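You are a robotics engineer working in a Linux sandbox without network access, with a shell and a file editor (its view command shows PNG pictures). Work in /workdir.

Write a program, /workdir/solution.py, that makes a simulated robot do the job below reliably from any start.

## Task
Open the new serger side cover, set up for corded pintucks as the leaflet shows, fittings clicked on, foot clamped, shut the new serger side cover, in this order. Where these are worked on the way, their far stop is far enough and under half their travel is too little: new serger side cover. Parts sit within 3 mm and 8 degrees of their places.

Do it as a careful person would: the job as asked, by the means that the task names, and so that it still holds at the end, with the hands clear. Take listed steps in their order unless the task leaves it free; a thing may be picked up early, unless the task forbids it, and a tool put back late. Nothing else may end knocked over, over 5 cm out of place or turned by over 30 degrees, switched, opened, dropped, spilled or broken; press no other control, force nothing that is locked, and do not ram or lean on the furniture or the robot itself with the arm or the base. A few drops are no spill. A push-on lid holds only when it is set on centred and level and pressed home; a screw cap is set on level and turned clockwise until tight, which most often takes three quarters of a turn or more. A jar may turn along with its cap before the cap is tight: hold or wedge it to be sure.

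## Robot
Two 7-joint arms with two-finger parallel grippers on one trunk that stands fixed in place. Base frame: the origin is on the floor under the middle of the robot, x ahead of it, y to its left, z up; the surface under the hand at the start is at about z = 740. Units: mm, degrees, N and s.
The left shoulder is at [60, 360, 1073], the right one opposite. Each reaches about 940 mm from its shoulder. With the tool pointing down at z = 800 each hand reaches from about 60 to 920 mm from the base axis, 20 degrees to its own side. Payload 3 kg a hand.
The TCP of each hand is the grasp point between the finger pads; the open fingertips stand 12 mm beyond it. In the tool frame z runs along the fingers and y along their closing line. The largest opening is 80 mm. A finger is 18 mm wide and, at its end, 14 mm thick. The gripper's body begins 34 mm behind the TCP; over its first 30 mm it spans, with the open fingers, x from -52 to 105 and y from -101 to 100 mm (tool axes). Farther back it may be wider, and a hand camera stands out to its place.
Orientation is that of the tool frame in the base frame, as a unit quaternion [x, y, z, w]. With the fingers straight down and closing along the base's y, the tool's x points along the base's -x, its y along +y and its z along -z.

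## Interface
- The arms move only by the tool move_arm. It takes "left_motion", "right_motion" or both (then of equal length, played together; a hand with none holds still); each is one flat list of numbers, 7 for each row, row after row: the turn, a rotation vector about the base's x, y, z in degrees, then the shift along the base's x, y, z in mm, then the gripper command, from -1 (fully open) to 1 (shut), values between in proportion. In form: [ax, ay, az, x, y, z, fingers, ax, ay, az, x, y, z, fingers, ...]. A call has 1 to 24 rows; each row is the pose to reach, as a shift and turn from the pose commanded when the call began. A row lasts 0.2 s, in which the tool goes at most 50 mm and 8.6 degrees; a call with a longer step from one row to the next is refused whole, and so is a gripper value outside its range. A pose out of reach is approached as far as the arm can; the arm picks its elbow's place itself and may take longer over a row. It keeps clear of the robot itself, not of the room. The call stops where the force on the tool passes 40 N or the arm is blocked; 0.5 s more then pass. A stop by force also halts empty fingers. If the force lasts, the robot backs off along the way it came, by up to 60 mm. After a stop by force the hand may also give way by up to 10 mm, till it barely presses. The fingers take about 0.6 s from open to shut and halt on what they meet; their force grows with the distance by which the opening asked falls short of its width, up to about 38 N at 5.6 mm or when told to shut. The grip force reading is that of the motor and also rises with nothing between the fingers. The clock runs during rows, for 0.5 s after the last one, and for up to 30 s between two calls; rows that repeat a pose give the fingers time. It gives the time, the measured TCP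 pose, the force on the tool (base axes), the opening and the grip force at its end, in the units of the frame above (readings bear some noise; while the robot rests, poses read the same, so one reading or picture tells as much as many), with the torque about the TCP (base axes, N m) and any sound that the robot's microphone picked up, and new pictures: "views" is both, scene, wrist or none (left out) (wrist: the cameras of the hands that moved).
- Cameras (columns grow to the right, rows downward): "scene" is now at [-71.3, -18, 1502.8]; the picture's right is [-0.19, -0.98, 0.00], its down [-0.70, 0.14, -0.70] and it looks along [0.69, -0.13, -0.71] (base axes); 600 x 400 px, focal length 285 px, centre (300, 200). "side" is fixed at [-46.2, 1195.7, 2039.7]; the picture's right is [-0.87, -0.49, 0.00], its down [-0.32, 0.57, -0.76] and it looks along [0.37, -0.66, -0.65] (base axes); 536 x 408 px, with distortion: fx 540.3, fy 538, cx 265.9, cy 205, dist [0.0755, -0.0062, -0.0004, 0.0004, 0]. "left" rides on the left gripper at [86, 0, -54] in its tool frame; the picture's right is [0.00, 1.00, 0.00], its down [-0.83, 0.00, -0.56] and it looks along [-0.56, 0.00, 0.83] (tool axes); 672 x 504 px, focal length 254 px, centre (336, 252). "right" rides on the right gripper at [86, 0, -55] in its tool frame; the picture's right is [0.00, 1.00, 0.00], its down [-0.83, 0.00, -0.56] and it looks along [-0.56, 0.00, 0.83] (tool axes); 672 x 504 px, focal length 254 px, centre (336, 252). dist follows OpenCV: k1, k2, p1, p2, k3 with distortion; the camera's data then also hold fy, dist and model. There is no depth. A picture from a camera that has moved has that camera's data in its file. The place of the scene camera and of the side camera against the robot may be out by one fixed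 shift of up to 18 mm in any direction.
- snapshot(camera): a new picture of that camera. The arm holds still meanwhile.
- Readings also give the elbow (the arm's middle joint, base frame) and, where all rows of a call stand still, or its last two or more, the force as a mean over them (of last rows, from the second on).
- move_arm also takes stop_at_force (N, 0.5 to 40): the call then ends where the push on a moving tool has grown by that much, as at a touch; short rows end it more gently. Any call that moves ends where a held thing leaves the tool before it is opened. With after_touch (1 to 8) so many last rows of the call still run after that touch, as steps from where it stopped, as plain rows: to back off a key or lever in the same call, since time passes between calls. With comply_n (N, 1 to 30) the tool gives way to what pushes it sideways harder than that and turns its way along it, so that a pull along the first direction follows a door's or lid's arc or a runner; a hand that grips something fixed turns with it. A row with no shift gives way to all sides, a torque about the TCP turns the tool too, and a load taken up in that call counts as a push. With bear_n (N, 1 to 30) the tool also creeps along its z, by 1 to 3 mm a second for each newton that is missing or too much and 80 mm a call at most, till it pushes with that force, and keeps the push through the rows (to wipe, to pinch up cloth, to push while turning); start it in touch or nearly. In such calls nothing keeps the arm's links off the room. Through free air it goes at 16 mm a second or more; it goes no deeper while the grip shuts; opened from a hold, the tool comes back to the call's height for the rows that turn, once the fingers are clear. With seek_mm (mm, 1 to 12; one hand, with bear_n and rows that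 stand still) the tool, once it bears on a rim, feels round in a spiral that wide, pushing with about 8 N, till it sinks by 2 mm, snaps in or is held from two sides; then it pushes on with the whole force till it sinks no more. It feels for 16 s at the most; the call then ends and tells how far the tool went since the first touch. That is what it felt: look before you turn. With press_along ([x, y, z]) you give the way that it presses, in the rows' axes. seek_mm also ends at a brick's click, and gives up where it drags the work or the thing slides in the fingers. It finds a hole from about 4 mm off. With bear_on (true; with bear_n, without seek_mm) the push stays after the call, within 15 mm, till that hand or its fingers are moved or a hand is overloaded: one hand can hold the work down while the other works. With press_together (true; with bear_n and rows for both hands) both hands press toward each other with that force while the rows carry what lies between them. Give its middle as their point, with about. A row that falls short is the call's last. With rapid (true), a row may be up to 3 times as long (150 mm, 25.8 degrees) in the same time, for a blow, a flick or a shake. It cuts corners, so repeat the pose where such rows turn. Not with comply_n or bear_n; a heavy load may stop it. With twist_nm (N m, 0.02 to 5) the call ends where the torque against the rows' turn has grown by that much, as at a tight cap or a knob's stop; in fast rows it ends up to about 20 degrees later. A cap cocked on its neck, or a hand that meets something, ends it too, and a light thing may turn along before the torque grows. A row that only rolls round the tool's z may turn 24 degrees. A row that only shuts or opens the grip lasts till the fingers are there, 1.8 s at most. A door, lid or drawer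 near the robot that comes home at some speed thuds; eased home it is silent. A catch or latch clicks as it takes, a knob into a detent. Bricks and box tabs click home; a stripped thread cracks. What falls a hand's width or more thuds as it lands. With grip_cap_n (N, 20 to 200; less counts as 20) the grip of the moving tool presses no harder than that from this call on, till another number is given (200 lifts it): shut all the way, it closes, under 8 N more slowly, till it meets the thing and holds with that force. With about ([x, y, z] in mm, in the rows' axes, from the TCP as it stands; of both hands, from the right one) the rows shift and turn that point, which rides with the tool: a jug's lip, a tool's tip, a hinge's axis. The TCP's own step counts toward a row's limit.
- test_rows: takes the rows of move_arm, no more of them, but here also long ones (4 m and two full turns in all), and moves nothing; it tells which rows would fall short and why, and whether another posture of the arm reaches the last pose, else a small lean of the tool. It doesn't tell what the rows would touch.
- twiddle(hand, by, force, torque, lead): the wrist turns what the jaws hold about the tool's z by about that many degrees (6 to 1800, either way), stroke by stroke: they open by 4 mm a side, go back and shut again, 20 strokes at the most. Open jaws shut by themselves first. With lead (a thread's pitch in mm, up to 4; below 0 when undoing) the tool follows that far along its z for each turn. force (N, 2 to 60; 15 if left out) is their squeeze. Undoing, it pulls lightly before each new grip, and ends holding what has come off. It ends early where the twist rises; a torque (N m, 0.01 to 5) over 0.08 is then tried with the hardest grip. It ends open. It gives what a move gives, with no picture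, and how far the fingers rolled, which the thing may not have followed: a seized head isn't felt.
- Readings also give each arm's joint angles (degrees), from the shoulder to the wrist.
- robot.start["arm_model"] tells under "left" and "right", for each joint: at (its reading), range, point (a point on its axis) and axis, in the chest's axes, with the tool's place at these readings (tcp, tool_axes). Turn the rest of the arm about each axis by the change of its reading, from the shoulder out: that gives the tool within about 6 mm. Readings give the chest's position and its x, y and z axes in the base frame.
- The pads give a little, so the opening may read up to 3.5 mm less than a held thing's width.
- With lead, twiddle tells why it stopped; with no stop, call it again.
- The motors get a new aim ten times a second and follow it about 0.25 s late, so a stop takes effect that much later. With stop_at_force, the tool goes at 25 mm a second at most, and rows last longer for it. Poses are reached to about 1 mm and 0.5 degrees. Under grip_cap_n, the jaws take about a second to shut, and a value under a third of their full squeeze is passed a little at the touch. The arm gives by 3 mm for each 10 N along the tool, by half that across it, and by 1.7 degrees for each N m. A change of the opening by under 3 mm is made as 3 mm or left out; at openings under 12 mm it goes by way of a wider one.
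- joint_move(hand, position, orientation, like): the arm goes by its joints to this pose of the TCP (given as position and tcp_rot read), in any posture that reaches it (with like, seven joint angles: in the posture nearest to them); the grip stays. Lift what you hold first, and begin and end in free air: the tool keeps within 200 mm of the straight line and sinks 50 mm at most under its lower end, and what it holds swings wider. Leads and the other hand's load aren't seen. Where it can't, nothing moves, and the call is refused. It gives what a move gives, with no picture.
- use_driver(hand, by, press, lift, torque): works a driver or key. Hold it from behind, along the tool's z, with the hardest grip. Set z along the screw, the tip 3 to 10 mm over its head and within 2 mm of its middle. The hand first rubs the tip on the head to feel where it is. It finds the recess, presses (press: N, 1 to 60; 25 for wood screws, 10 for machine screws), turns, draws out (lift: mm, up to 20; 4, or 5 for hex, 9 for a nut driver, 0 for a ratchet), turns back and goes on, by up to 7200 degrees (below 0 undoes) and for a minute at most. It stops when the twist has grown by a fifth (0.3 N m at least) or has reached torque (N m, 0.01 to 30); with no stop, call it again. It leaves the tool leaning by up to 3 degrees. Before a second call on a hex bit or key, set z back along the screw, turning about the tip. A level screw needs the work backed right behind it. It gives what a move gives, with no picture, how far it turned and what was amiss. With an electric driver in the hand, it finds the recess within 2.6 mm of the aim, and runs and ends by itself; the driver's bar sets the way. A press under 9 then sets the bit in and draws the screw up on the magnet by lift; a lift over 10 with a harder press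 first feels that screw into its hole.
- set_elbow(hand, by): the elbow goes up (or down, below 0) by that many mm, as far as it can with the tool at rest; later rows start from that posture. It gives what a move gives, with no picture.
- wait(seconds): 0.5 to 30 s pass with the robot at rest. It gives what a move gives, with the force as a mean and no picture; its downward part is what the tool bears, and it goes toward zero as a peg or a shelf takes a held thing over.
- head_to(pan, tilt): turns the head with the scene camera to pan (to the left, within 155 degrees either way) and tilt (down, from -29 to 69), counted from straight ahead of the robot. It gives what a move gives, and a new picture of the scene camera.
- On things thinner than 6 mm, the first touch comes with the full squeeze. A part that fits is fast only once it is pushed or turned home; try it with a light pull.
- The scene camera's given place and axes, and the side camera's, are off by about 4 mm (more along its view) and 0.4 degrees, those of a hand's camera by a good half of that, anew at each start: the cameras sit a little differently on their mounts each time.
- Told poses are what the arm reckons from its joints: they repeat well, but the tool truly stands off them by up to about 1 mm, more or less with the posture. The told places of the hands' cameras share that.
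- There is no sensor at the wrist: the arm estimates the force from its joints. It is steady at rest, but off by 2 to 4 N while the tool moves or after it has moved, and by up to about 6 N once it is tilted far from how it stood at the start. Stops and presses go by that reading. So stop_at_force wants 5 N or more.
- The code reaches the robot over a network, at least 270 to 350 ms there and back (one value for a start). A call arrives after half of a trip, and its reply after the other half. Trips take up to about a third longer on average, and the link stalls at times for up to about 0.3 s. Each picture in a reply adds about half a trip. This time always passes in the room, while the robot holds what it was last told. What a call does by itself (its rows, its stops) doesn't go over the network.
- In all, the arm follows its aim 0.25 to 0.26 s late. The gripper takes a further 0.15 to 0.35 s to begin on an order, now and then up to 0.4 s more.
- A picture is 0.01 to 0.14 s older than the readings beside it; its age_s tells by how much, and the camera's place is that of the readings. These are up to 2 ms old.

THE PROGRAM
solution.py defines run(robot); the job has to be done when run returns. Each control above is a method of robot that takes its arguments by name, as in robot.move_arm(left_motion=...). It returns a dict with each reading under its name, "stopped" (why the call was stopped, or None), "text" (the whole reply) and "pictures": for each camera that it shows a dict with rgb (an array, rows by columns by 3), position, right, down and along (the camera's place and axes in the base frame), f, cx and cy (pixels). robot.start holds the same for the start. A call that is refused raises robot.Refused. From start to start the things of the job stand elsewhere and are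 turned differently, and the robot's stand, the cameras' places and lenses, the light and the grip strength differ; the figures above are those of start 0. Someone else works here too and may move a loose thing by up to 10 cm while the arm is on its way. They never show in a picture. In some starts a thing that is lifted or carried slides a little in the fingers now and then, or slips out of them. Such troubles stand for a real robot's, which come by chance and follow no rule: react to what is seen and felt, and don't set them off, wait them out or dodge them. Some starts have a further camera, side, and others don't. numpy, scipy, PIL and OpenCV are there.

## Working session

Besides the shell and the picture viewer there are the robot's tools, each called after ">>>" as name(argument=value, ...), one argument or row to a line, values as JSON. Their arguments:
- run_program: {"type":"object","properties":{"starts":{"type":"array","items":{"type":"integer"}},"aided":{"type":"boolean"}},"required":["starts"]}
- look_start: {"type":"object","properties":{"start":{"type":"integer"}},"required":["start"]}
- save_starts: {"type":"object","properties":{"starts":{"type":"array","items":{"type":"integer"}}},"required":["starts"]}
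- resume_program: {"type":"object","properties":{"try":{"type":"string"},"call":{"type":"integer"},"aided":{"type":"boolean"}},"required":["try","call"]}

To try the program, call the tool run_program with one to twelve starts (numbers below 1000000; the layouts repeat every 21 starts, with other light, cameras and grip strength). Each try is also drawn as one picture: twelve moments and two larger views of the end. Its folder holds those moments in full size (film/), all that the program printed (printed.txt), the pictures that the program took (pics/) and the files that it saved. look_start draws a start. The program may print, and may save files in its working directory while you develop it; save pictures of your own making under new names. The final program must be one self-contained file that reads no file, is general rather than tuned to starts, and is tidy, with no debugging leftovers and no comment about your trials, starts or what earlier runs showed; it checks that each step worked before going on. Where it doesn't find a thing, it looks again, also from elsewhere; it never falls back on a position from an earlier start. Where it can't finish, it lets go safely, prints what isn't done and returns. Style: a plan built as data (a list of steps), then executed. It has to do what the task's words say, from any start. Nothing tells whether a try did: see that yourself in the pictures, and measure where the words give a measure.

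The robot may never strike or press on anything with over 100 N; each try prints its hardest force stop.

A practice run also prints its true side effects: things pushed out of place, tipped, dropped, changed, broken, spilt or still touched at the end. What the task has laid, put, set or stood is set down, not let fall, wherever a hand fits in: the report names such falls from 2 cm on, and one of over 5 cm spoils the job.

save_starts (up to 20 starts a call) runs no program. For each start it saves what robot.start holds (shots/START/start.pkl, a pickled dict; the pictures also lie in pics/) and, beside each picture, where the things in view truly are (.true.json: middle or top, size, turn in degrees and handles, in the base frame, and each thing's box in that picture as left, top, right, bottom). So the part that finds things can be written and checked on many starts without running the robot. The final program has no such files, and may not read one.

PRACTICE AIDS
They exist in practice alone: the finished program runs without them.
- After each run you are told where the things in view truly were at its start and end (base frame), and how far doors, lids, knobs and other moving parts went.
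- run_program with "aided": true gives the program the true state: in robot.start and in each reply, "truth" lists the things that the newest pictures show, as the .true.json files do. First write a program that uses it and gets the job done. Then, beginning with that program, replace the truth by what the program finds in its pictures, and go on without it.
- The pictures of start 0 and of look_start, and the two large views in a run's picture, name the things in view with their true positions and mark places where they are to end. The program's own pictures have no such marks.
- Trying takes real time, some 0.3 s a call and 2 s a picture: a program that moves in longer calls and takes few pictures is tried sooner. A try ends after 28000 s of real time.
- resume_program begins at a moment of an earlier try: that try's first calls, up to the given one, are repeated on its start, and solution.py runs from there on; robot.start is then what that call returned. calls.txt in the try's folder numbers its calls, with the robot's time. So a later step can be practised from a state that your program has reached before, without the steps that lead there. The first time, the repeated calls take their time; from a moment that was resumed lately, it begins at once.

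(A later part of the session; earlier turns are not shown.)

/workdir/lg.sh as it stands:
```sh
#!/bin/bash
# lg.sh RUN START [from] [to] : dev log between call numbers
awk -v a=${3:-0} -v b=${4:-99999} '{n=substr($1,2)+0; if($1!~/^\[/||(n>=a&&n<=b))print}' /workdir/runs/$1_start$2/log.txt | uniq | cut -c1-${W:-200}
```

```bash
cd /workdir; ./lg.sh 035 0 360 400 | grep -v "ROUTE\|grip ("; echo; ./lg.sh 035 1 335 392 | grep -v "ROUTE\|grip ("; cat t_run.py; ls runs/035_start0 runs/035_start0/pics | tail -30
```

```text
[363 t762]   look right [54.8, -340.1, 1037.7] az 85 tilt 10 gap 19.0
[366 t768]   call move_arm right [54.4, -340.5, 1004.2] F [0.2, 0.9, 1.7] gap 19.0 [] stopped in row 10 (right hand): the force on the tool changed by as much as was asked; the 
[366 t768]   touch short 5.0 [54.4, -340.5, 1004.2]
[366 t768]   set_down height 1.9
[371 t775]   call move_arm right [54.6, -340.1, 1002.8] F [-5.7, 1.9, 18.8] gap 19.0 ['heard: snap']  
[372 t777]   press True [54.6, -340.0, 1002.8]
[375 t782]   look right [54.1, -339.8, 1057.3] az 85 tilt 10 gap 31.2
[375 t782]   measure confirm cap True [55.6, -337.8, 985.0] yaw -20.0 lean 0.0 by [0.2, 2.2, 0.0] [0.92]
[375 t782] ##### done: click the cap on over the reel
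[375 t782]   move bar [('right', -78, -90, 12, [[0.0, 0.0, 75.0]], 105, 12, 'mast', 0.0)] 0s
[380 t791]   look right [109.3, -499.6, 951.8] az -90 tilt -78 gap 26.2
[382 t794]   look right [108.7, -499.4, 861.9] az -90 tilt -78 gap 26.2
[382 t794]   measure approach bar True [135.4, -423.3, 750.0] yaw -17.6 lean 1.1 by [-1.2, 4.4, 0.0] [0.88]
[382 t794]   measure approach bar True [134.0, -425.1, 750.0] yaw -15.5 lean 0.8 by [-0.7, -2.2, 0.0] [0.59, 0.81]
[383 t799]   touch short 0.5 [133.3, -427.5, 846.3]
[386 t806]   REFUSED joint_move was refused: it found no way there; nothing moved [761.0, -209.0, 1206.0] [-0.0, 44.0, 1.0, 40.0, 40.0, 104.0, 51.0] [728.0, -208.0, 1154.0] [15.0, 40.0, 3.0, 46.0, -12
[386 t806]   REFUSED joint_move was refused: it found no way there; nothing moved [761.0, -209.0, 1206.0] [-0.0, 44.0, 1.0, 40.0, 40.0, 104.0, 51.0] [732.0, -204.0, 1151.0] [11.0, 41.0, 3.0, 45.0, -2.
[386 t806]   REFUSED joint_move was refused: it found no way there; nothing moved [761.0, -209.0, 1206.0] [-0.0, 44.0, 1.0, 40.0, 40.0, 104.0, 51.0] [737.0, -201.0, 1155.0] [8.0, 41.0, 4.0, 44.0, 8.0,
[387 t809]   REFUSED joint_move was refused: it found no way there; nothing moved [755.0, -204.0, 1190.0] [3.0, 44.0, -0.0, 40.0, 35.0, 105.0, 43.0] [726.0, -209.0, 1161.0] [17.0, 39.0, 2.0, 47.0, -18
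[387 t809]   REFUSED joint_move was refused: it found no way there; nothing moved [755.0, -204.0, 1190.0] [3.0, 44.0, -0.0, 40.0, 35.0, 105.0, 43.0] [729.0, -207.0, 1153.0] [14.0, 40.0, 3.0, 46.0, -8.
[387 t809]   REFUSED joint_move was refused: it found no way there; nothing moved [755.0, -204.0, 1190.0] [3.0, 44.0, -0.0, 40.0, 35.0, 105.0, 43.0] [733.0, -203.0, 1152.0] [10.0, 41.0, 4.0, 45.0, 1.0
[388 t812]   REFUSED joint_move was refused: it found no way there; nothing moved [749.0, -201.0, 1177.0] [5.0, 43.0, -2.0, 41.0, 28.0, 106.0, 35.0] [725.0, -210.0, 1170.0] [19.0, 39.0, 2.0, 48.0, -25
[388 t812]   REFUSED joint_move was refused: it found no way there; nothing moved [749.0, -201.0, 1177.0] [5.0, 43.0, -2.0, 41.0, 28.0, 106.0, 35.0] [727.0, -209.0, 1157.0] [16.0, 40.0, 3.0, 46.0, -15
[389 t816]   REFUSED joint_move was refused: it found no way there; nothing moved [730.0, -205.0, 1151.0] [13.0, 41.0, 2.0, 44.0, -4.0, 107.0, 0.0] [720.0, -197.0, 1245.0] [29.0, 37.0, 0.0, 51.0, -54.
[389 t816]   REFUSED joint_move was refused: it found no way there; nothing moved [730.0, -205.0, 1151.0] [13.0, 41.0, 2.0, 44.0, -4.0, 107.0, 0.0] [722.0, -205.0, 1214.0] [26.0, 38.0, 1.0, 50.0, -44.
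[393 t825]   plan left [132.6, -183.4, 1250.1] az -90 tilt 40 None 0.0s [4.0, -38.0, -5.0, 128.0, -3.0, 90.0, 0.0]
[393 t825]   plan left [125.2, -203.9, 1273.9] az -90 tilt 25 None 0.0s [4.0, -38.0, -5.0, 128.0, -3.0, 90.0, 0.0]
[393 t825]   plan left [156.1, -195.6, 1250.1] az -105 tilt 40 None 0.0s [4.0, -38.0, -5.0, 128.0, -3.0, 90.0, 0.0]
[393 t825]   plan left [143.6, -213.5, 1273.9] az -105 tilt 25 None 0.0s [4.0, -38.0, -5.0, 128.0, -3.0, 90.0, 0.0]
[393 t825]   plan left [106.8, -177.7, 1250.1] az -75 tilt 40 None 0.0s [4.0, -38.0, -5.0, 128.0, -3.0, 90.0, 0.0]
[393 t825]   plan left [104.9, -199.5, 1273.9] az -75 tilt 25 None 0.0s [4.0, -38.0, -5.0, 128.0, -3.0, 90.0, 0.0]
[393 t825]   plan left [175.7, -213.5, 1250.1] az -120 tilt 40 None 0.0s [4.0, -38.0, -5.0, 128.0, -3.0, 90.0, 0.0]
[393 t825]   plan left [159.0, -227.6, 1273.9] az -120 tilt 25 None 0.0s [4.0, -38.0, -5.0, 128.0, -3.0, 90.0, 0.0]
[393 t825]   plan left [149.0, -138.2, 1263.7] az -90 tilt 40 None 0.0s [4.0, -38.0, -5.0, 128.0, -3.0, 90.0, 0.0]
[393 t825]   plan left [139.8, -163.6, 1299.5] az -90 tilt 25 None 0.0s [4.0, -38.0, -5.0, 128.0, -3.0, 90.0, 0.0]
[393 t825]   plan left [183.7, -156.2, 1263.7] az -105 tilt 40 None 0.0s [4.0, -38.0, -5.0, 128.0, -3.0, 90.0, 0.0]
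[393 t825]   plan left [168.2, -178.3, 1299.5] az -105 tilt 25 None 0.0s [4.0, -38.0, -5.0, 128.0, -3.0, 90.0, 0.0]
[393 t825]   plan left [110.9, -129.8, 1263.7] az -75 tilt 40 None 0.0s [4.0, -38.0, -5.0, 128.0, -3.0, 90.0, 0.0]
[393 t825]   plan left [108.6, -156.7, 1299.5] az -75 tilt 25 None 0.0s [4.0, -38.0, -5.0, 128.0, -3.0, 90.0, 0.0]
[393 t825]   plan left [212.5, -182.5, 1263.7] az -120 tilt 40 None 0.0s [4.0, -38.0, -5.0, 128.0, -3.0, 90.0, 0.0]
[393 t825]   plan left [191.8, -199.9, 1299.5] az -120 tilt 25 None 0.0s [4.0, -38.0, -5.0, 128.0, -3.0, 90.0, 0.0]
[393 t825]   plan left [172.0, -74.9, 1282.7] az -90 tilt 40 None 0.0s [4.0, -38.0, -5.0, 128.0, -3.0, 90.0, 0.0]
[393 t825]   plan left [160.3, -107.0, 1335.3] az -90 tilt 25 None 0.0s [4.0, -38.0, -5.0, 128.0, -3.0, 90.0, 0.0]
[393 t825]   plan left [222.3, -101.0, 1282.7] az -105 tilt 40 None 0.0s [4.0, -38.0, -5.0, 128.0, -3.0, 90.0, 0.0]
[393 t825]   plan left [202.7, -129.0, 1335.3] az -105 tilt 25 None 0.0s [4.0, -38.0, -5.0, 128.0, -3.0, 90.0, 0.0]
[393 t825]   plan left [116.7, -62.7, 1282.7] az -75 tilt 40 None 0.0s [4.0, -38.0, -5.0, 128.0, -3.0, 90.0, 0.0]
[393 t825]   plan left [113.8, -96.8, 1335.3] az -75 tilt 25 None 0.0s [4.0, -38.0, -5.0, 128.0, -3.0, 90.0, 0.0]
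[393 t825]   plan left [264.1, -139.2, 1282.7] az -120 tilt 40 None 0.0s [4.0, -38.0, -5.0, 128.0, -3.0, 90.0, 0.0]
[393 t825]   plan left [237.9, -161.2, 1335.3] az -120 tilt 25 None 0.0s [4.0, -38.0, -5.0, 128.0, -3.0, 90.0, 0.0]
[393 t825]   plan left [32.7, -201.1, 1250.1] az -30 tilt 40 None 0.0s [4.0, -38.0, -5.0, 128.0, -3.0, 90.0, 0.0]
[393 t825]   plan left [46.8, -217.8, 1273.9] az -30 tilt 25 None 0.0s [4.0, -38.0, -5.0, 128.0, -3.0, 90.0, 0.0]
[393 t825]   plan left [14.8, -220.7, 1250.1] az -15 tilt 40 None 0.0s [4.0, -38.0, -5.0, 128.0, -3.0, 90.0, 0.0]
[393 t825]   plan left [32.7, -233.2, 1273.9] az -15 tilt 25 None 0.0s [4.0, -38.0, -5.0, 128.0, -3.0, 90.0, 0.0]
[393 t825]   plan left [55.0, -186.9, 1250.1] az -45 tilt 40 None 0.0s [4.0, -38.0, -5.0, 128.0, -3.0, 90.0, 0.0]
[393 t825]   plan left [64.3, -206.7, 1273.9] az -45 tilt 25 None 0.0s [4.0, -38.0, -5.0, 128.0, -3.0, 90.0, 0.0]
[393 t825]   plan left [71.6, -180.8, 1250.1] az -55 tilt 40 None 0.0s [4.0, -38.0, -5.0, 128.0, -3.0, 90.0, 0.0]
[393 t825]   plan left [77.3, -201.9, 1273.9] az -55 tilt 25 None 0.0s [4.0, -38.0, -5.0, 128.0, -3.0, 90.0, 0.0]
[393 t825]   plan left [1.7, -164.3, 1263.7] az -30 tilt 40 None 0.0s [4.0, -38.0, -5.0, 128.0, -3.0, 90.0, 0.0]
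[393 t825]   plan left [19.1, -185.0, 1299.5] az -30 tilt 25 None 0.0s [4.0, -38.0, -5.0, 128.0, -3.0, 90.0, 0.0]
[393 t825]   plan left [-24.6, -193.1, 1263.7] az -15 tilt 40 None 0.0s [4.0, -38.0, -5.0, 128.0, -3.0, 90.0, 0.0]
[393 t825]   plan left [-2.5, -208.6, 1299.5] az -15 tilt 25 None 0.0s [4.0, -38.0, -5.0, 128.0, -3.0, 90.0, 0.0]
[393 t825]   plan left [34.7, -143.3, 1263.7] az -45 tilt 40 None 0.0s [4.0, -38.0, -5.0, 128.0, -3.0, 90.0, 0.0]
[393 t825]   plan left [46.1, -167.7, 1299.5] az -45 tilt 25 None 0.0s [4.0, -38.0, -5.0, 128.0, -3.0, 90.0, 0.0]
[393 t825]   plan left [59.2, -134.3, 1263.7] az -55 tilt 40 None 0.0s [4.0, -38.0, -5.0, 128.0, -3.0, 90.0, 0.0]
[393 t825]   plan left [66.2, -160.4, 1299.5] az -55 tilt 25 None 0.0s [4.0, -38.0, -5.0, 128.0, -3.0, 90.0, 0.0]
[393 t825]   plan left [-41.6, -112.7, 1282.7] az -30 tilt 40 None 0.0s [4.0, -38.0, -5.0, 128.0, -3.0, 90.0, 0.0]
[393 t825]   plan left [-19.6, -138.9, 1335.3] az -30 tilt 25 None 0.0s [4.0, -38.0, -5.0, 128.0, -3.0, 90.0, 0.0]
[393 t825]   plan left [-79.8, -154.5, 1282.7] az -15 tilt 40 None 0.0s [4.0, -38.0, -5.0, 128.0, -3.0, 90.0, 0.0]
[393 t825]   plan left [-51.8, -174.1, 1335.3] az -15 tilt 25 None 0.0s [4.0, -38.0, -5.0, 128.0, -3.0, 90.0, 0.0]
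[393 t825]   plan left [6.1, -82.3, 1282.7] az -45 tilt 40 None 0.0s [4.0, -38.0, -5.0, 128.0, -3.0, 90.0, 0.0]
[393 t825]   plan left [20.6, -113.3, 1335.3] az -45 tilt 25 None 0.0s [4.0, -38.0, -5.0, 128.0, -3.0, 90.0, 0.0]
[393 t825]   plan left [41.7, -69.3, 1282.7] az -55 tilt 40 None 0.0s [4.0, -38.0, -5.0, 128.0, -3.0, 90.0, 0.0]
[393 t825]   plan left [50.6, -102.4, 1335.3] az -55 tilt 25 None 0.0s [4.0, -38.0, -5.0, 128.0, -3.0, 90.0, 0.0]
[393 t825] ##### trouble: stand the thread bar in the mast: the thread bar's stem isn't to be seen over the mast
[394 t826]   plan left [132.6, -183.4, 1250.1] az -90 tilt 40 None 0.0s [4.0, -38.0, -5.0, 128.0, -3.0, 90.0, 0.0]
[394 t826]   plan left [125.2, -203.9, 1273.9] az -90 tilt 25 None 0.0s [4.0, -38.0, -5.0, 128.0, -3.0, 90.0, 0.0]
[394 t826]   plan left [156.1, -195.6, 1250.1] az -105 tilt 40 None 0.0s [4.0, -38.0, -5.0, 128.0, -3.0, 90.0, 0.0]
[394 t826]   plan left [143.6, -213.5, 1273.9] az -105 tilt 25 None 0.0s [4.0, -38.0, -5.0, 128.0, -3.0, 90.0, 0.0]
[394 t826]   plan left [106.8, -177.7, 1250.1] az -75 tilt 40 None 0.0s [4.0, -38.0, -5.0, 128.0, -3.0, 90.0, 0.0]
[394 t826]   plan left [104.9, -199.5, 1273.9] az -75 tilt 25 None 0.0s [4.0, -38.0, -5.0, 128.0, -3.0, 90.0, 0.0]
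[394 t826]   plan left [175.7, -213.5, 1250.1] az -120 tilt 40 None 0.0s [4.0, -38.0, -5.0, 128.0, -3.0, 90.0, 0.0]
[394 t826]   plan left [159.0, -227.6, 1273.9] az -120 tilt 25 None 0.0s [4.0, -38.0, -5.0, 128.0, -3.0, 90.0, 0.0]
[394 t826]   plan left [149.0, -138.2, 1263.7] az -90 tilt 40 None 0.0s [4.0, -38.0, -5.0, 128.0, -3.0, 90.0, 0.0]
[394 t826]   plan left [139.8, -163.6, 1299.5] az -90 tilt 25 None 0.0s [4.0, -38.0, -5.0, 128.0, -3.0, 90.0, 0.0]
[394 t826]   plan left [183.7, -156.2, 1263.7] az -105 tilt 40 None 0.0s [4.0, -38.0, -5.0, 128.0, -3.0, 90.0, 0.0]
[394 t826]   plan left [168.2, -178.3, 1299.5] az -105 tilt 25 None 0.0s [4.0, -38.0, -5.0, 128.0, -3.0, 90.0, 0.0]
[394 t826]   plan left [110.9, -129.8, 1263.7] az -75 tilt 40 None 0.0s [4.0, -38.0, -5.0, 128.0, -3.0, 90.0, 0.0]
[394 t826]   plan left [108.6, -156.7, 1299.5] az -75 tilt 25 None 0.0s [4.0, -38.0, -5.0, 128.0, -3.0, 90.0, 0.0]
[394 t826]   plan left [212.5, -182.5, 1263.7] az -120 tilt 40 None 0.0s [4.0, -38.0, -5.0, 128.0, -3.0, 90.0, 0.0]
[394 t826]   plan left [191.8, -199.9, 1299.5] az -120 tilt 25 None 0.0s [4.0, -38.0, -5.0, 128.0, -3.0, 90.0, 0.0]
[394 t826]   plan left [172.0, -74.9, 1282.7] az -90 tilt 40 None 0.0s [4.0, -38.0, -5.0, 128.0, -3.0, 90.0, 0.0]
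[394 t826]   plan left [160.3, -107.0, 1335.3] az -90 tilt 25 None 0.0s [4.0, -38.0, -5.0, 128.0, -3.0, 90.0, 0.0]
[394 t826]   plan left [222.3, -101.0, 1282.7] az -105 tilt 40 None 0.0s [4.0, -38.0, -5.0, 128.0, -3.0, 90.0, 0.0]
[394 t826]   plan left [202.7, -129.0, 1335.3] az -105 tilt 25 None 0.0s [4.0, -38.0, -5.0, 128.0, -3.0, 90.0, 0.0]
[394 t826]   plan left [116.7, -62.7, 1282.7] az -75 tilt 40 None 0.0s [4.0, -38.0, -5.0, 128.0, -3.0, 90.0, 0.0]
[394 t826]   plan left [113.8, -96.8, 1335.3] az -75 tilt 25 None 0.0s [4.0, -38.0, -5.0, 128.0, -3.0, 90.0, 0.0]
[394 t826]   plan left [264.1, -139.2, 1282.7] az -120 tilt 40 None 0.0s [4.0, -38.0, -5.0, 128.0, -3.0, 90.0, 0.0]
[394 t826]   plan left [237.9, -161.2, 1335.3] az -120 tilt 25 None 0.0s [4.0, -38.0, -5.0, 128.0, -3.0, 90.0, 0.0]
[394 t826]   plan left [32.7, -201.1, 1250.1] az -30 tilt 40 None 0.0s [4.0, -38.0, -5.0, 128.0, -3.0, 90.0, 0.0]
[394 t826]   plan left [46.8, -217.8, 1273.9] az -30 tilt 25 None 0.0s [4.0, -38.0, -5.0, 128.0, -3.0, 90.0, 0.0]
[394 t826]   plan left [14.8, -220.7, 1250.1] az -15 tilt 40 None 0.0s [4.0, -38.0, -5.0, 128.0, -3.0, 90.0, 0.0]
[394 t826]   plan left [32.7, -233.2, 1273.9] az -15 tilt 25 None 0.0s [4.0, -38.0, -5.0, 128.0, -3.0, 90.0, 0.0]
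[394 t826]   plan left [55.0, -186.9, 1250.1] az -45 tilt 40 None 0.0s [4.0, -38.0, -5.0, 128.0, -3.0, 90.0, 0.0]
[394 t826]   plan left [64.3, -206.7, 1273.9] az -45 tilt 25 None 0.0s [4.0, -38.0, -5.0, 128.0, -3.0, 90.0, 0.0]
[394 t826]   plan left [71.6, -180.8, 1250.1] az -55 tilt 40 None 0.0s [4.0, -38.0, -5.0, 128.0, -3.0, 90.0, 0.0]
[394 t826]   plan left [77.3, -201.9, 1273.9] az -55 tilt 25 None 0.0s [4.0, -38.0, -5.0, 128.0, -3.0, 90.0, 0.0]
[394 t826]   plan left [1.7, -164.3, 1263.7] az -30 tilt 40 None 0.0s [4.0, -38.0, -5.0, 128.0, -3.0, 90.0, 0.0]
[394 t826]   plan left [19.1, -185.0, 1299.5] az -30 tilt 25 None 0.0s [4.0, -38.0, -5.0, 128.0, -3.0, 90.0, 0.0]
[394 t826]   plan left [-24.6, -193.1, 1263.7] az -15 tilt 40 None 0.0s [4.0, -38.0, -5.0, 128.0, -3.0, 90.0, 0.0]
[394 t826]   plan left [-2.5, -208.6, 1299.5] az -15 tilt 25 None 0.0s [4.0, -38.0, -5.0, 128.0, -3.0, 90.0, 0.0]
[394 t826]   plan left [34.7, -143.3, 1263.7] az -45 tilt 40 None 0.0s [4.0, -38.0, -5.0, 128.0, -3.0, 90.0, 0.0]
[394 t826]   plan left [46.1, -167.7, 1299.5] az -45 tilt 25 None 0.0s [4.0, -38.0, -5.0, 128.0, -3.0, 90.0, 0.0]
[394 t826]   plan left [59.2, -134.3, 1263.7] az -55 tilt 40 None 0.0s [4.0, -38.0, -5.0, 128.0, -3.0, 90.0, 0.0]
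[394 t826]   plan left [66.2, -160.4, 1299.5] az -55 tilt 25 None 0.0s [4.0, -38.0, -5.0, 128.0, -3.0, 90.0, 0.0]
[394 t826]   plan left [-41.6, -112.7, 1282.7] az -30 tilt 40 None 0.0s [4.0, -38.0, -5.0, 128.0, -3.0, 90.0, 0.0]
[394 t826]   plan left [-19.6, -138.9, 1335.3] az -30 tilt 25 None 0.0s [4.0, -38.0, -5.0, 128.0, -3.0, 90.0, 0.0]
[394 t826]   plan left [-79.8, -154.5, 1282.7] az -15 tilt 40 None 0.0s [4.0, -38.0, -5.0, 128.0, -3.0, 90.0, 0.0]
[394 t826]   plan left [-51.8, -174.1, 1335.3] az -15 tilt 25 None 0.0s [4.0, -38.0, -5.0, 128.0, -3.0, 90.0, 0.0]
[394 t826]   plan left [6.1, -82.3, 1282.7] az -45 tilt 40 None 0.0s [4.0, -38.0, -5.0, 128.0, -3.0, 90.0, 0.0]
[394 t826]   plan left [20.6, -113.3, 1335.3] az -45 tilt 25 None 0.0s [4.0, -38.0, -5.0, 128.0, -3.0, 90.0, 0.0]
[394 t826]   plan left [41.7, -69.3, 1282.7] az -55 tilt 40 None 0.0s [4.0, -38.0, -5.0, 128.0, -3.0, 90.0, 0.0]
[394 t826]   plan left [50.6, -102.4, 1335.3] az -55 tilt 25 None 0.0s [4.0, -38.0, -5.0, 128.0, -3.0, 90.0, 0.0]
[394 t826] ##### trouble: stand the thread bar in the mast: the thread bar's stem isn't to be seen over the mast
[395 t828]   plan left [132.6, -183.4, 1250.1] az -90 tilt 40 None 0.0s [4.0, -38.0, -5.0, 128.0, -3.0, 90.0, 0.0]
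[395 t828]   plan left [125.2, -203.9, 1273.9] az -90 tilt 25 None 0.0s [4.0, -38.0, -5.0, 128.0, -3.0, 90.0, 0.0]
[395 t828]   plan left [156.1, -195.6, 1250.1] az -105 tilt 40 None 0.0s [4.0, -38.0, -5.0, 128.0, -3.0, 90.0, 0.0]
[395 t828]   plan left [143.6, -213.5, 1273.9] az -105 tilt 25 None 0.0s [4.0, -38.0, -5.0, 128.0, -3.0, 90.0, 0.0]
[395 t828]   plan left [106.8, -177.7, 1250.1] az -75 tilt 40 None 0.0s [4.0, -38.0, -5.0, 128.0, -3.0, 90.0, 0.0]
< truncated lines 130-176 >
...195.6, 1250.1] az -105 tilt 40 None 0.0s [4.0, -38.0, -5.0, 128.0, -3.0, 90.0, 0.0]
[396 t829]   plan left [143.6, -213.5, 1273.9] az -105 tilt 25 None 0.0s [4.0, -38.0, -5.0, 128.0, -3.0, 90.0, 0.0]
[396 t829]   plan left [106.8, -177.7, 1250.1] az -75 tilt 40 None 0.0s [4.0, -38.0, -5.0, 128.0, -3.0, 90.0, 0.0]
[396 t829]   plan left [104.9, -199.5, 1273.9] az -75 tilt 25 None 0.0s [4.0, -38.0, -5.0, 128.0, -3.0, 90.0, 0.0]
[396 t829]   plan left [175.7, -213.5, 1250.1] az -120 tilt 40 None 0.0s [4.0, -38.0, -5.0, 128.0, -3.0, 90.0, 0.0]
[396 t829]   plan left [159.0, -227.6, 1273.9] az -120 tilt 25 None 0.0s [4.0, -38.0, -5.0, 128.0, -3.0, 90.0, 0.0]
[396 t829]   plan left [149.0, -138.2, 1263.7] az -90 tilt 40 None 0.0s [4.0, -38.0, -5.0, 128.0, -3.0, 90.0, 0.0]
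[396 t829]   plan left [139.8, -163.6, 1299.5] az -90 tilt 25 None 0.0s [4.0, -38.0, -5.0, 128.0, -3.0, 90.0, 0.0]
[396 t829]   plan left [183.7, -156.2, 1263.7] az -105 tilt 40 None 0.0s [4.0, -38.0, -5.0, 128.0, -3.0, 90.0, 0.0]
[396 t829]   plan left [168.2, -178.3, 1299.5] az -105 tilt 25 None 0.0s [4.0, -38.0, -5.0, 128.0, -3.0, 90.0, 0.0]
[396 t829]   plan left [110.9, -129.8, 1263.7] az -75 tilt 40 None 0.0s [4.0, -38.0, -5.0, 128.0, -3.0, 90.0, 0.0]
[396 t829]   plan left [108.6, -156.7, 1299.5] az -75 tilt 25 None 0.0s [4.0, -38.0, -5.0, 128.0, -3.0, 90.0, 0.0]
[396 t829]   plan left [212.5, -182.5, 1263.7] az -120 tilt 40 None 0.0s [4.0, -38.0, -5.0, 128.0, -3.0, 90.0, 0.0]
[396 t829]   plan left [191.8, -199.9, 1299.5] az -120 tilt 25 None 0.0s [4.0, -38.0, -5.0, 128.0, -3.0, 90.0, 0.0]
[396 t829]   plan left [172.0, -74.9, 1282.7] az -90 tilt 40 None 0.0s [4.0, -38.0, -5.0, 128.0, -3.0, 90.0, 0.0]
[396 t829]   plan left [160.3, -107.0, 1335.3] az -90 tilt 25 None 0.0s [4.0, -38.0, -5.0, 128.0, -3.0, 90.0, 0.0]
[396 t829]   plan left [222.3, -101.0, 1282.7] az -105 tilt 40 None 0.0s [4.0, -38.0, -5.0, 128.0, -3.0, 90.0, 0.0]
[396 t829]   plan left [202.7, -129.0, 1335.3] az -105 tilt 25 None 0.0s [4.0, -38.0, -5.0, 128.0, -3.0, 90.0, 0.0]
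[396 t829]   plan left [116.7, -62.7, 1282.7] az -75 tilt 40 None 0.0s [4.0, -38.0, -5.0, 128.0, -3.0, 90.0, 0.0]
[396 t829]   plan left [113.8, -96.8, 1335.3] az -75 tilt 25 None 0.0s [4.0, -38.0, -5.0, 128.0, -3.0, 90.0, 0.0]
[396 t829]   plan left [264.1, -139.2, 1282.7] az -120 tilt 40 None 0.0s [4.0, -38.0, -5.0, 128.0, -3.0, 90.0, 0.0]
[396 t829]   plan left [237.9, -161.2, 1335.3] az -120 tilt 25 None 0.0s [4.0, -38.0, -5.0, 128.0, -3.0, 90.0, 0.0]
[396 t829]   plan left [32.7, -201.1, 1250.1] az -30 tilt 40 None 0.0s [4.0, -38.0, -5.0, 128.0, -3.0, 90.0, 0.0]
[396 t829]   plan left [46.8, -217.8, 1273.9] az -30 tilt 25 None 0.0s [4.0, -38.0, -5.0, 128.0, -3.0, 90.0, 0.0]
[396 t829]   plan left [14.8, -220.7, 1250.1] az -15 tilt 40 None 0.0s [4.0, -38.0, -5.0, 128.0, -3.0, 90.0, 0.0]
[396 t829]   plan left [32.7, -233.2, 1273.9] az -15 tilt 25 None 0.0s [4.0, -38.0, -5.0, 128.0, -3.0, 90.0, 0.0]
[396 t829]   plan left [55.0, -186.9, 1250.1] az -45 tilt 40 None 0.0s [4.0, -38.0, -5.0, 128.0, -3.0, 90.0, 0.0]
[396 t829]   plan left [64.3, -206.7, 1273.9] az -45 tilt 25 None 0.0s [4.0, -38.0, -5.0, 128.0, -3.0, 90.0, 0.0]
[396 t829]   plan left [71.6, -180.8, 1250.1] az -55 tilt 40 None 0.0s [4.0, -38.0, -5.0, 128.0, -3.0, 90.0, 0.0]
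[396 t829]   plan left [77.3, -201.9, 1273.9] az -55 tilt 25 None 0.0s [4.0, -38.0, -5.0, 128.0, -3.0, 90.0, 0.0]
[396 t829]   plan left [1.7, -164.3, 1263.7] az -30 tilt 40 None 0.0s [4.0, -38.0, -5.0, 128.0, -3.0, 90.0, 0.0]
[396 t829]   plan left [19.1, -185.0, 1299.5] az -30 tilt 25 None 0.0s [4.0, -38.0, -5.0, 128.0, -3.0, 90.0, 0.0]
[396 t829]   plan left [-24.6, -193.1, 1263.7] az -15 tilt 40 None 0.0s [4.0, -38.0, -5.0, 128.0, -3.0, 90.0, 0.0]
[396 t829]   plan left [-2.5, -208.6, 1299.5] az -15 tilt 25 None 0.0s [4.0, -38.0, -5.0, 128.0, -3.0, 90.0, 0.0]
[396 t829]   plan left [34.7, -143.3, 1263.7] az -45 tilt 40 None 0.0s [4.0, -38.0, -5.0, 128.0, -3.0, 90.0, 0.0]
[396 t829]   plan left [46.1, -167.7, 1299.5] az -45 tilt 25 None 0.0s [4.0, -38.0, -5.0, 128.0, -3.0, 90.0, 0.0]
[396 t829]   plan left [59.2, -134.3, 1263.7] az -55 tilt 40 None 0.0s [4.0, -38.0, -5.0, 128.0, -3.0, 90.0, 0.0]
[396 t829]   plan left [66.2, -160.4, 1299.5] az -55 tilt 25 None 0.0s [4.0, -38.0, -5.0, 128.0, -3.0, 90.0, 0.0]
[396 t829]   plan left [-41.6, -112.7, 1282.7] az -30 tilt 40 None 0.0s [4.0, -38.0, -5.0, 128.0, -3.0, 90.0, 0.0]
[396 t829]   plan left [-19.6, -138.9, 1335.3] az -30 tilt 25 None 0.0s [4.0, -38.0, -5.0, 128.0, -3.0, 90.0, 0.0]
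[396 t829]   plan left [-79.8, -154.5, 1282.7] az -15 tilt 40 None 0.0s [4.0, -38.0, -5.0, 128.0, -3.0, 90.0, 0.0]
[396 t829]   plan left [-51.8, -174.1, 1335.3] az -15 tilt 25 None 0.0s [4.0, -38.0, -5.0, 128.0, -3.0, 90.0, 0.0]
[396 t829]   plan left [6.1, -82.3, 1282.7] az -45 tilt 40 None 0.0s [4.0, -38.0, -5.0, 128.0, -3.0, 90.0, 0.0]
[396 t829]   plan left [20.6, -113.3, 1335.3] az -45 tilt 25 None 0.0s [4.0, -38.0, -5.0, 128.0, -3.0, 90.0, 0.0]
[396 t829]   plan left [41.7, -69.3, 1282.7] az -55 tilt 40 None 0.0s [4.0, -38.0, -5.0, 128.0, -3.0, 90.0, 0.0]
[396 t829]   plan left [50.6, -102.4, 1335.3] az -55 tilt 25 None 0.0s [4.0, -38.0, -5.0, 128.0, -3.0, 90.0, 0.0]
[396 t829] ##### trouble: stand the thread bar in the mast: the thread bar's stem isn't to be seen over the mast
[397 t830]   plan left [132.6, -183.4, 1250.1] az -90 tilt 40 None 0.0s [4.0, -38.0, -5.0, 128.0, -3.0, 90.0, 0.0]
[397 t830]   plan left [125.2, -203.9, 1273.9] az -90 tilt 25 None 0.0s [4.0, -38.0, -5.0, 128.0, -3.0, 90.0, 0.0]
[397 t830]   plan left [156.1, -195.6, 1250.1] az -105 tilt 40 None 0.0s [4.0, -38.0, -5.0, 128.0, -3.0, 90.0, 0.0]
[397 t830]   plan left [143.6, -213.5, 1273.9] az -105 tilt 25 None 0.0s [4.0, -38.0, -5.0, 128.0, -3.0, 90.0, 0.0]
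[397 t830]   plan left [106.8, -177.7, 1250.1] az -75 tilt 40 None 0.0s [4.0, -38.0, -5.0, 128.0, -3.0, 90.0, 0.0]
[397 t830]   plan left [104.9, -199.5, 1273.9] az -75 tilt 25 None 0.0s [4.0, -38.0, -5.0, 128.0, -3.0, 90.0, 0.0]
[397 t830]   plan left [175.7, -213.5, 1250.1] az -120 tilt 40 None 0.0s [4.0, -38.0, -5.0, 128.0, -3.0, 90.0, 0.0]
[397 t830]   plan left [159.0, -227.6, 1273.9] az -120 tilt 25 None 0.0s [4.0, -38.0, -5.0, 128.0, -3.0, 90.0, 0.0]
[397 t830]   plan left [149.0, -138.2, 1263.7] az -90 tilt 40 None 0.0s [4.0, -38.0, -5.0, 128.0, -3.0, 90.0, 0.0]
[397 t830]   plan left [139.8, -163.6, 1299.5] az -90 tilt 25 None 0.0s [4.0, -38.0, -5.0, 128.0, -3.0, 90.0, 0.0]
[397 t830]   plan left [183.7, -156.2, 1263.7] az -105 tilt 40 None 0.0s [4.0, -38.0, -5.0, 128.0, -3.0, 90.0, 0.0]
[397 t830]   plan left [168.2, -178.3, 1299.5] az -105 tilt 25 None 0.0s [4.0, -38.0, -5.0, 128.0, -3.0, 90.0, 0.0]
[397 t830]   plan left [110.9, -129.8, 1263.7] az -75 tilt 40 None 0.0s [4.0, -38.0, -5.0, 128.0, -3.0, 90.0, 0.0]
[397 t830]   plan left [108.6, -156.7, 1299.5] az -75 tilt 25 None 0.0s [4.0, -38.0, -5.0, 128.0, -3.0, 90.0, 0.0]
[397 t830]   plan left [212.5, -182.5, 1263.7] az -120 tilt 40 None 0.0s [4.0, -38.0, -5.0, 128.0, -3.0, 90.0, 0.0]
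[397 t830]   plan left [191.8, -199.9, 1299.5] az -120 tilt 25 None 0.0s [4.0, -38.0, -5.0, 128.0, -3.0, 90.0, 0.0]
[397 t830]   plan left [172.0, -74.9, 1282.7] az -90 tilt 40 None 0.0s [4.0, -38.0, -5.0, 128.0, -3.0, 90.0, 0.0]
[397 t830]   plan left [160.3, -107.0, 1335.3] az -90 tilt 25 None 0.0s [4.0, -38.0, -5.0, 128.0, -3.0, 90.0, 0.0]
[397 t830]   plan left [222.3, -101.0, 1282.7] az -105 tilt 40 None 0.0s [4.0, -38.0, -5.0, 128.0, -3.0, 90.0, 0.0]
[397 t830]   plan left [202.7, -129.0, 1335.3] az -105 tilt 25 None 0.0s [4.0, -38.0, -5.0, 128.0, -3.0, 90.0, 0.0]
[397 t830]   plan left [116.7, -62.7, 1282.7] az -75 tilt 40 None 0.0s [4.0, -38.0, -5.0, 128.0, -3.0, 90.0, 0.0]
[397 t830]   plan left [113.8, -96.8, 1335.3] az -75 tilt 25 None 0.0s [4.0, -38.0, -5.0, 128.0, -3.0, 90.0, 0.0]
[397 t830]   plan left [264.1, -139.2, 1282.7] az -120 tilt 40 None 0.0s [4.0, -38.0, -5.0, 128.0, -3.0, 90.0, 0.0]
[397 t830]   plan left [237.9, -161.2, 1335.3] az -120 tilt 25 None 0.0s [4.0, -38.0, -5.0, 128.0, -3.0, 90.0, 0.0]
[397 t830]   plan left [32.7, -201.1, 1250.1] az -30 tilt 40 None 0.0s [4.0, -38.0, -5.0, 128.0, -3.0, 90.0, 0.0]
[397 t830]   plan left [46.8, -217.8, 1273.9] az -30 tilt 25 None 0.0s [4.0, -38.0, -5.0, 128.0, -3.0, 90.0, 0.0]
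[397 t830]   plan left [14.8, -220.7, 1250.1] az -15 tilt 40 None 0.0s [4.0, -38.0, -5.0, 128.0, -3.0, 90.0, 0.0]
[397 t830]   plan left [32.7, -233.2, 1273.9] az -15 tilt 25 None 0.0s [4.0, -38.0, -5.0, 128.0, -3.0, 90.0, 0.0]
[397 t830]   plan left [55.0, -186.9, 1250.1] az -45 tilt 40 None 0.0s [4.0, -38.0, -5.0, 128.0, -3.0, 90.0, 0.0]
[397 t830]   plan left [64.3, -206.7, 1273.9] az -45 tilt 25 None 0.0s [4.0, -38.0, -5.0, 128.0, -3.0, 90.0, 0.0]
[397 t830]   plan left [71.6, -180.8, 1250.1] az -55 tilt 40 None 0.0s [4.0, -38.0, -5.0, 128.0, -3.0, 90.0, 0.0]
[397 t830]   plan left [77.3, -201.9, 1273.9] az -55 tilt 25 None 0.0s [4.0, -38.0, -5.0, 128.0, -3.0, 90.0, 0.0]
[397 t830]   plan left [1.7, -164.3, 1263.7] az -30 tilt 40 None 0.0s [4.0, -38.0, -5.0, 128.0, -3.0, 90.0, 0.0]
[397 t830]   plan left [19.1, -185.0, 1299.5] az -30 tilt 25 None 0.0s [4.0, -38.0, -5.0, 128.0, -3.0, 90.0, 0.0]
[397 t830]   plan left [-24.6, -193.1, 1263.7] az -15 tilt 40 None 0.0s [4.0, -38.0, -5.0, 128.0, -3.0, 90.0, 0.0]
[397 t830]   plan left [-2.5, -208.6, 1299.5] az -15 tilt 25 None 0.0s [4.0, -38.0, -5.0, 128.0, -3.0, 90.0, 0.0]
[397 t830]   plan left [34.7, -143.3, 1263.7] az -45 tilt 40 None 0.0s [4.0, -38.0, -5.0, 128.0, -3.0, 90.0, 0.0]
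[397 t830]   plan left [46.1, -167.7, 1299.5] az -45 tilt 25 None 0.0s [4.0, -38.0, -5.0, 128.0, -3.0, 90.0, 0.0]
[397 t830]   plan left [59.2, -134.3, 1263.7] az -55 tilt 40 None 0.0s [4.0, -38.0, -5.0, 128.0, -3.0, 90.0, 0.0]
[397 t830]   plan left [66.2, -160.4, 1299.5] az -55 tilt 25 None 0.0s [4.0, -38.0, -5.0, 128.0, -3.0, 90.0, 0.0]
[397 t830]   plan left [-41.6, -112.7, 1282.7] az -30 tilt 40 None 0.0s [4.0, -38.0, -5.0, 128.0, -3.0, 90.0, 0.0]
[397 t830]   plan left [-19.6, -138.9, 1335.3] az -30 tilt 25 None 0.0s [4.0, -38.0, -5.0, 128.0, -3.0, 90.0, 0.0]
[397 t830]   plan left [-79.8, -154.5, 1282.7] az -15 tilt 40 None 0.0s [4.0, -38.0, -5.0, 128.0, -3.0, 90.0, 0.0]
[397 t830]   plan left [-51.8, -174.1, 1335.3] az -15 tilt 25 None 0.0s [4.0, -38.0, -5.0, 128.0, -3.0, 90.0, 0.0]
[397 t830]   plan left [6.1, -82.3, 1282.7] az -45 tilt 40 None 0.0s [4.0, -38.0, -5.0, 128.0, -3.0, 90.0, 0.0]
[397 t830]   plan left [20.6, -113.3, 1335.3] az -45 tilt 25 None 0.0s [4.0, -38.0, -5.0, 128.0, -3.0, 90.0, 0.0]
[397 t830]   plan left [41.7, -69.3, 1282.7] az -55 tilt 40 None 0.0s [4.0, -38.0, -5.0, 128.0, -3.0, 90.0, 0.0]
[397 t830]   plan left [50.6, -102.4, 1335.3] az -55 tilt 25 None 0.0s [4.0, -38.0, -5.0, 128.0, -3.0, 90.0, 0.0]
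[397 t830] ##### trouble: stand the thread bar in the mast: the thread bar's stem isn't to be seen over the mast
[399 t835] ##### not done: stand the thread bar in the mast; turn the bar's long arm to the left and click it home; shut the side cover; take the hands clear

[335 t700]   call move_arm right [54.4, -340.1, 1004.5] F [-0.8, 0.4, -0.6] gap 19.1 [] stopped in row 10 (right hand): the force on the tool changed by as much as was asked; the 
[335 t700]   touch short 4.6 [54.4, -340.1, 1004.5]
[335 t700]   set_down height 1.6
[340 t708]   call move_arm right [54.6, -339.9, 1003.2] F [-4.4, 1.6, 17.5] gap 19.1 ['heard: snap']  
[341 t709]   press True [54.7, -339.9, 1003.2]
[344 t714]   look right [54.3, -339.1, 1058.2] az 85 tilt 10 gap 31.0
[344 t714]   measure confirm cap True [55.3, -338.2, 985.0] yaw -20.1 lean 0.0 by [0.0, 1.7, 0.0] [0.89]
[344 t714] ##### done: click the cap on over the reel
[344 t714]   move bar [('right', -70, 225, 12, [[0.0, 0.0, 75.0]], 105, 12, 'mast', 0.0)] 1s
[349 t725]   look right [195.9, -538.5, 963.5] az 225 tilt -70 gap 25.9
[353 t732]   look right [195.1, -538.6, 873.0] az 225 tilt -70 gap 25.9
[353 t732]   measure approach bar True [261.4, -507.6, 750.0] yaw 7.1 lean 2.0 by [-0.7, 0.0, 0.0] [0.64]
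[353 t732]   measure approach bar True [262.7, -507.8, 750.0] yaw 5.8 lean 0.7 by [1.2, 0.3, 0.0] [0.87, 0.57]
[354 t736]   touch short 0.6 [259.7, -509.1, 848.0]
[357 t743]   call joint_move right [210.3, -481.5, 1087.6] F [0.7, -1.5, 4.6] gap 0.0 ['heard: thud, thud'] stopped (right hand): the held thing left the tool; the commanded pose is now the measured 
[357 t743] ##### trouble: stand the thread bar in the mast: the right hand was stopped: stopped (right hand): the held thing left the tool; the commanded pose is now the measured one
[362 t752]   look left [7.9, 273.7, 1220.2] az -10 tilt 8 gap 79.6
[364 t755]   look left [-121.8, 66.0, 1199.8] az 15 tilt 22 gap 79.6
[367 t760]   look left [151.5, 114.8, 1220.0] az 20 tilt -20 gap 79.6
[370 t766]   look left [223.9, 311.4, 1200.3] az -60 tilt 10 gap 79.6
[372 t769]   look left [232.2, 159.2, 1200.0] az -105 tilt -8 gap 79.6
[377 t778]   look right [-260.9, -458.3, 1220.1] az 5 tilt 8 gap 79.6
[379 t781]   look right [-217.9, -197.6, 1199.7] az -5 tilt 22 gap 79.6
[382 t787]   look right [-20.3, -472.0, 1219.7] az -30 tilt -20 gap 79.6
[384 t792]   look right [-242.2, -785.0, 1200.1] az -20 tilt 10 gap 79.6
[387 t797]   look right [-141.5, -683.7, 1200.2] az 60 tilt 10 gap 79.6
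[389 t800]   look right [-24.2, -598.1, 1200.2] az 105 tilt -8 gap 79.6
[389 t800]   find bar False None 3.7s
[389 t800]   find bar False None 3.6s
[389 t800] ##### trouble: stand the thread bar in the mast: the thread bar isn't to be seen
from t_fit import *
def load(run):
    """views of a full dev run, keyed by call number"""
    import re
    d=[x for x in glob.glob(f'/workdir/runs/{run}*') if os.path.isdir(x)][0]
    s=int(d.split('start')[1]);rig=Rig(Fake(s%21))
    P=pickle.load(open(d+'/views.pkl','rb'))
    for h in (rig.left,rig.right): h.correction=Pose(*P['corr'][h.side])
    fs=sorted(glob.glob(d+'/pics/*_left.png')+glob.glob(d+'/pics/*_right.png'))[2:]
    assert len(fs)==len(P['views']),(len(fs),len(P['views']))
    class L(dict):
        def __missing__(self,n):
            k=[i for i,v in enumerate(P['views']) if v['n']==n][0];v=P['views'][k]
            self[n]=load_view(rig,fs[k],v['gap'],Pose(*v['tool']));self[n].truth=v.get('truth');self[n].name=str(n);return self[n]
    V=L();V.ns=[v['n'] for v in P['views']]
    return rig,V,(Pose(*P['serger']) if P['serger'] else None),s
358_right.json
358_right.png
361_right.json
361_right.png
363_right.json
363_right.png
370_right.json
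370_right.png
376_right.json
376_right.png
381_right.json
381_right.png
383_right.json
383_right.png
392_right.json
392_right.png
398_right.json
398_right.png
404_right.json
404_right.png
406_right.json
406_right.png
413_right.json
413_right.png
425_right.json
425_right.png
431_right.json
431_right.png
433_right.json
433_right.png
```

```bash
cd /workdir; sed -i 's/| uniq | cut -c1-${W:-200}/| grep -v "ROUTE\\|grip (" | uniq | awk '"'"'{k=$3 $4; if($3=="plan"\&\&k==p){c++; if(c>1)next} else c=0; p=k; print}'"'"' | cut -c1-${W:-180} | head -${N:-70}/' lg.sh; cat lg.sh; sed -n 375,392p runs/035_start1/calls.txt | cut -c1-250; ls runs/035_start1/film; grep -n "left the tool" runs/*/log.txt | cut -c1-170
```

```text
#!/bin/bash
# lg.sh RUN START [from] [to] : dev log between call numbers
awk -v a=${3:-0} -v b=${4:-99999} '{n=substr($1,2)+0; if($1!~/^\[/||(n>=a&&n<=b))print}' /workdir/runs/$1_start$2/log.txt | grep -v "ROUTE\|grip (" | uniq | awk '{k=$3 $4; if($3=="plan"&&k==p){c++; if(c>1)next} else c=0; p=k; print}' | cut -c1-${W:-180} | head -${N:-70}
375 775.2 s joint_move
376 776.6 s joint_move
377 777.7 s move_arm
378 779.9 s joint_move
379 781.1 s move_arm
380 784.0 s joint_move
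381 785.8 s joint_move
382 786.9 s move_arm
383 790.1 s joint_move
384 791.9 s move_arm
385 794.6 s joint_move
386 795.8 s joint_move
387 796.9 s move_arm
388 798.7 s joint_move
389 799.8 s move_arm
390 809.8 s joint_move
391 811.6 s joint_move
392 813.0 s joint_move
00_0s.png
01_40s.png
02_92s.png
03_134s.png
04_188s.png
05_265s.png
06_331s.png
07_457s.png
08_630s.png
09_777s.png
10_910s.png
11_1061s.png
runs/032_start1/log.txt:93:[145 t307]   call joint_move left [78.3, 264.4, 886.5] F [-1.2, 0.5, -1.8] gap 0.0 [] stopped (left hand): the held thing left the tool; the co
runs/032_start1/log.txt:94:[145 t307] ##### trouble: click the guide into its pocket: the left hand was stopped: stopped (left hand): the held thing left the tool; the co
runs/033_start0/log.txt:97:[179 t381]   call joint_move left [146.6, 328.1, 1071.2] F [-0.2, 0.8, -0.3] gap 0.0 ['heard: thud'] stopped (left hand): the held thing left t
runs/033_start0/log.txt:98:[179 t381] ##### trouble: click the guide into its pocket: the left hand was stopped: stopped (left hand): the held thing left the tool; the co
runs/034_start0/log.txt:36:[68 t489]   call move_arm left [-61.9, 256.7, 772.7] F [1.1, 0.2, -0.6] gap 0.0 [] stopped in row 1 (left hand): the held thing left the tool; 
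runs/035_start1/log.txt:239:[357 t743]   call joint_move right [210.3, -481.5, 1087.6] F [0.7, -1.5, 4.6] gap 0.0 ['heard: thud, thud'] stopped (right hand): the held thi
runs/035_start1/log.txt:240:[357 t743] ##### trouble: stand the thread bar in the mast: the right hand was stopped: stopped (right hand): the held thing left the tool; th
```

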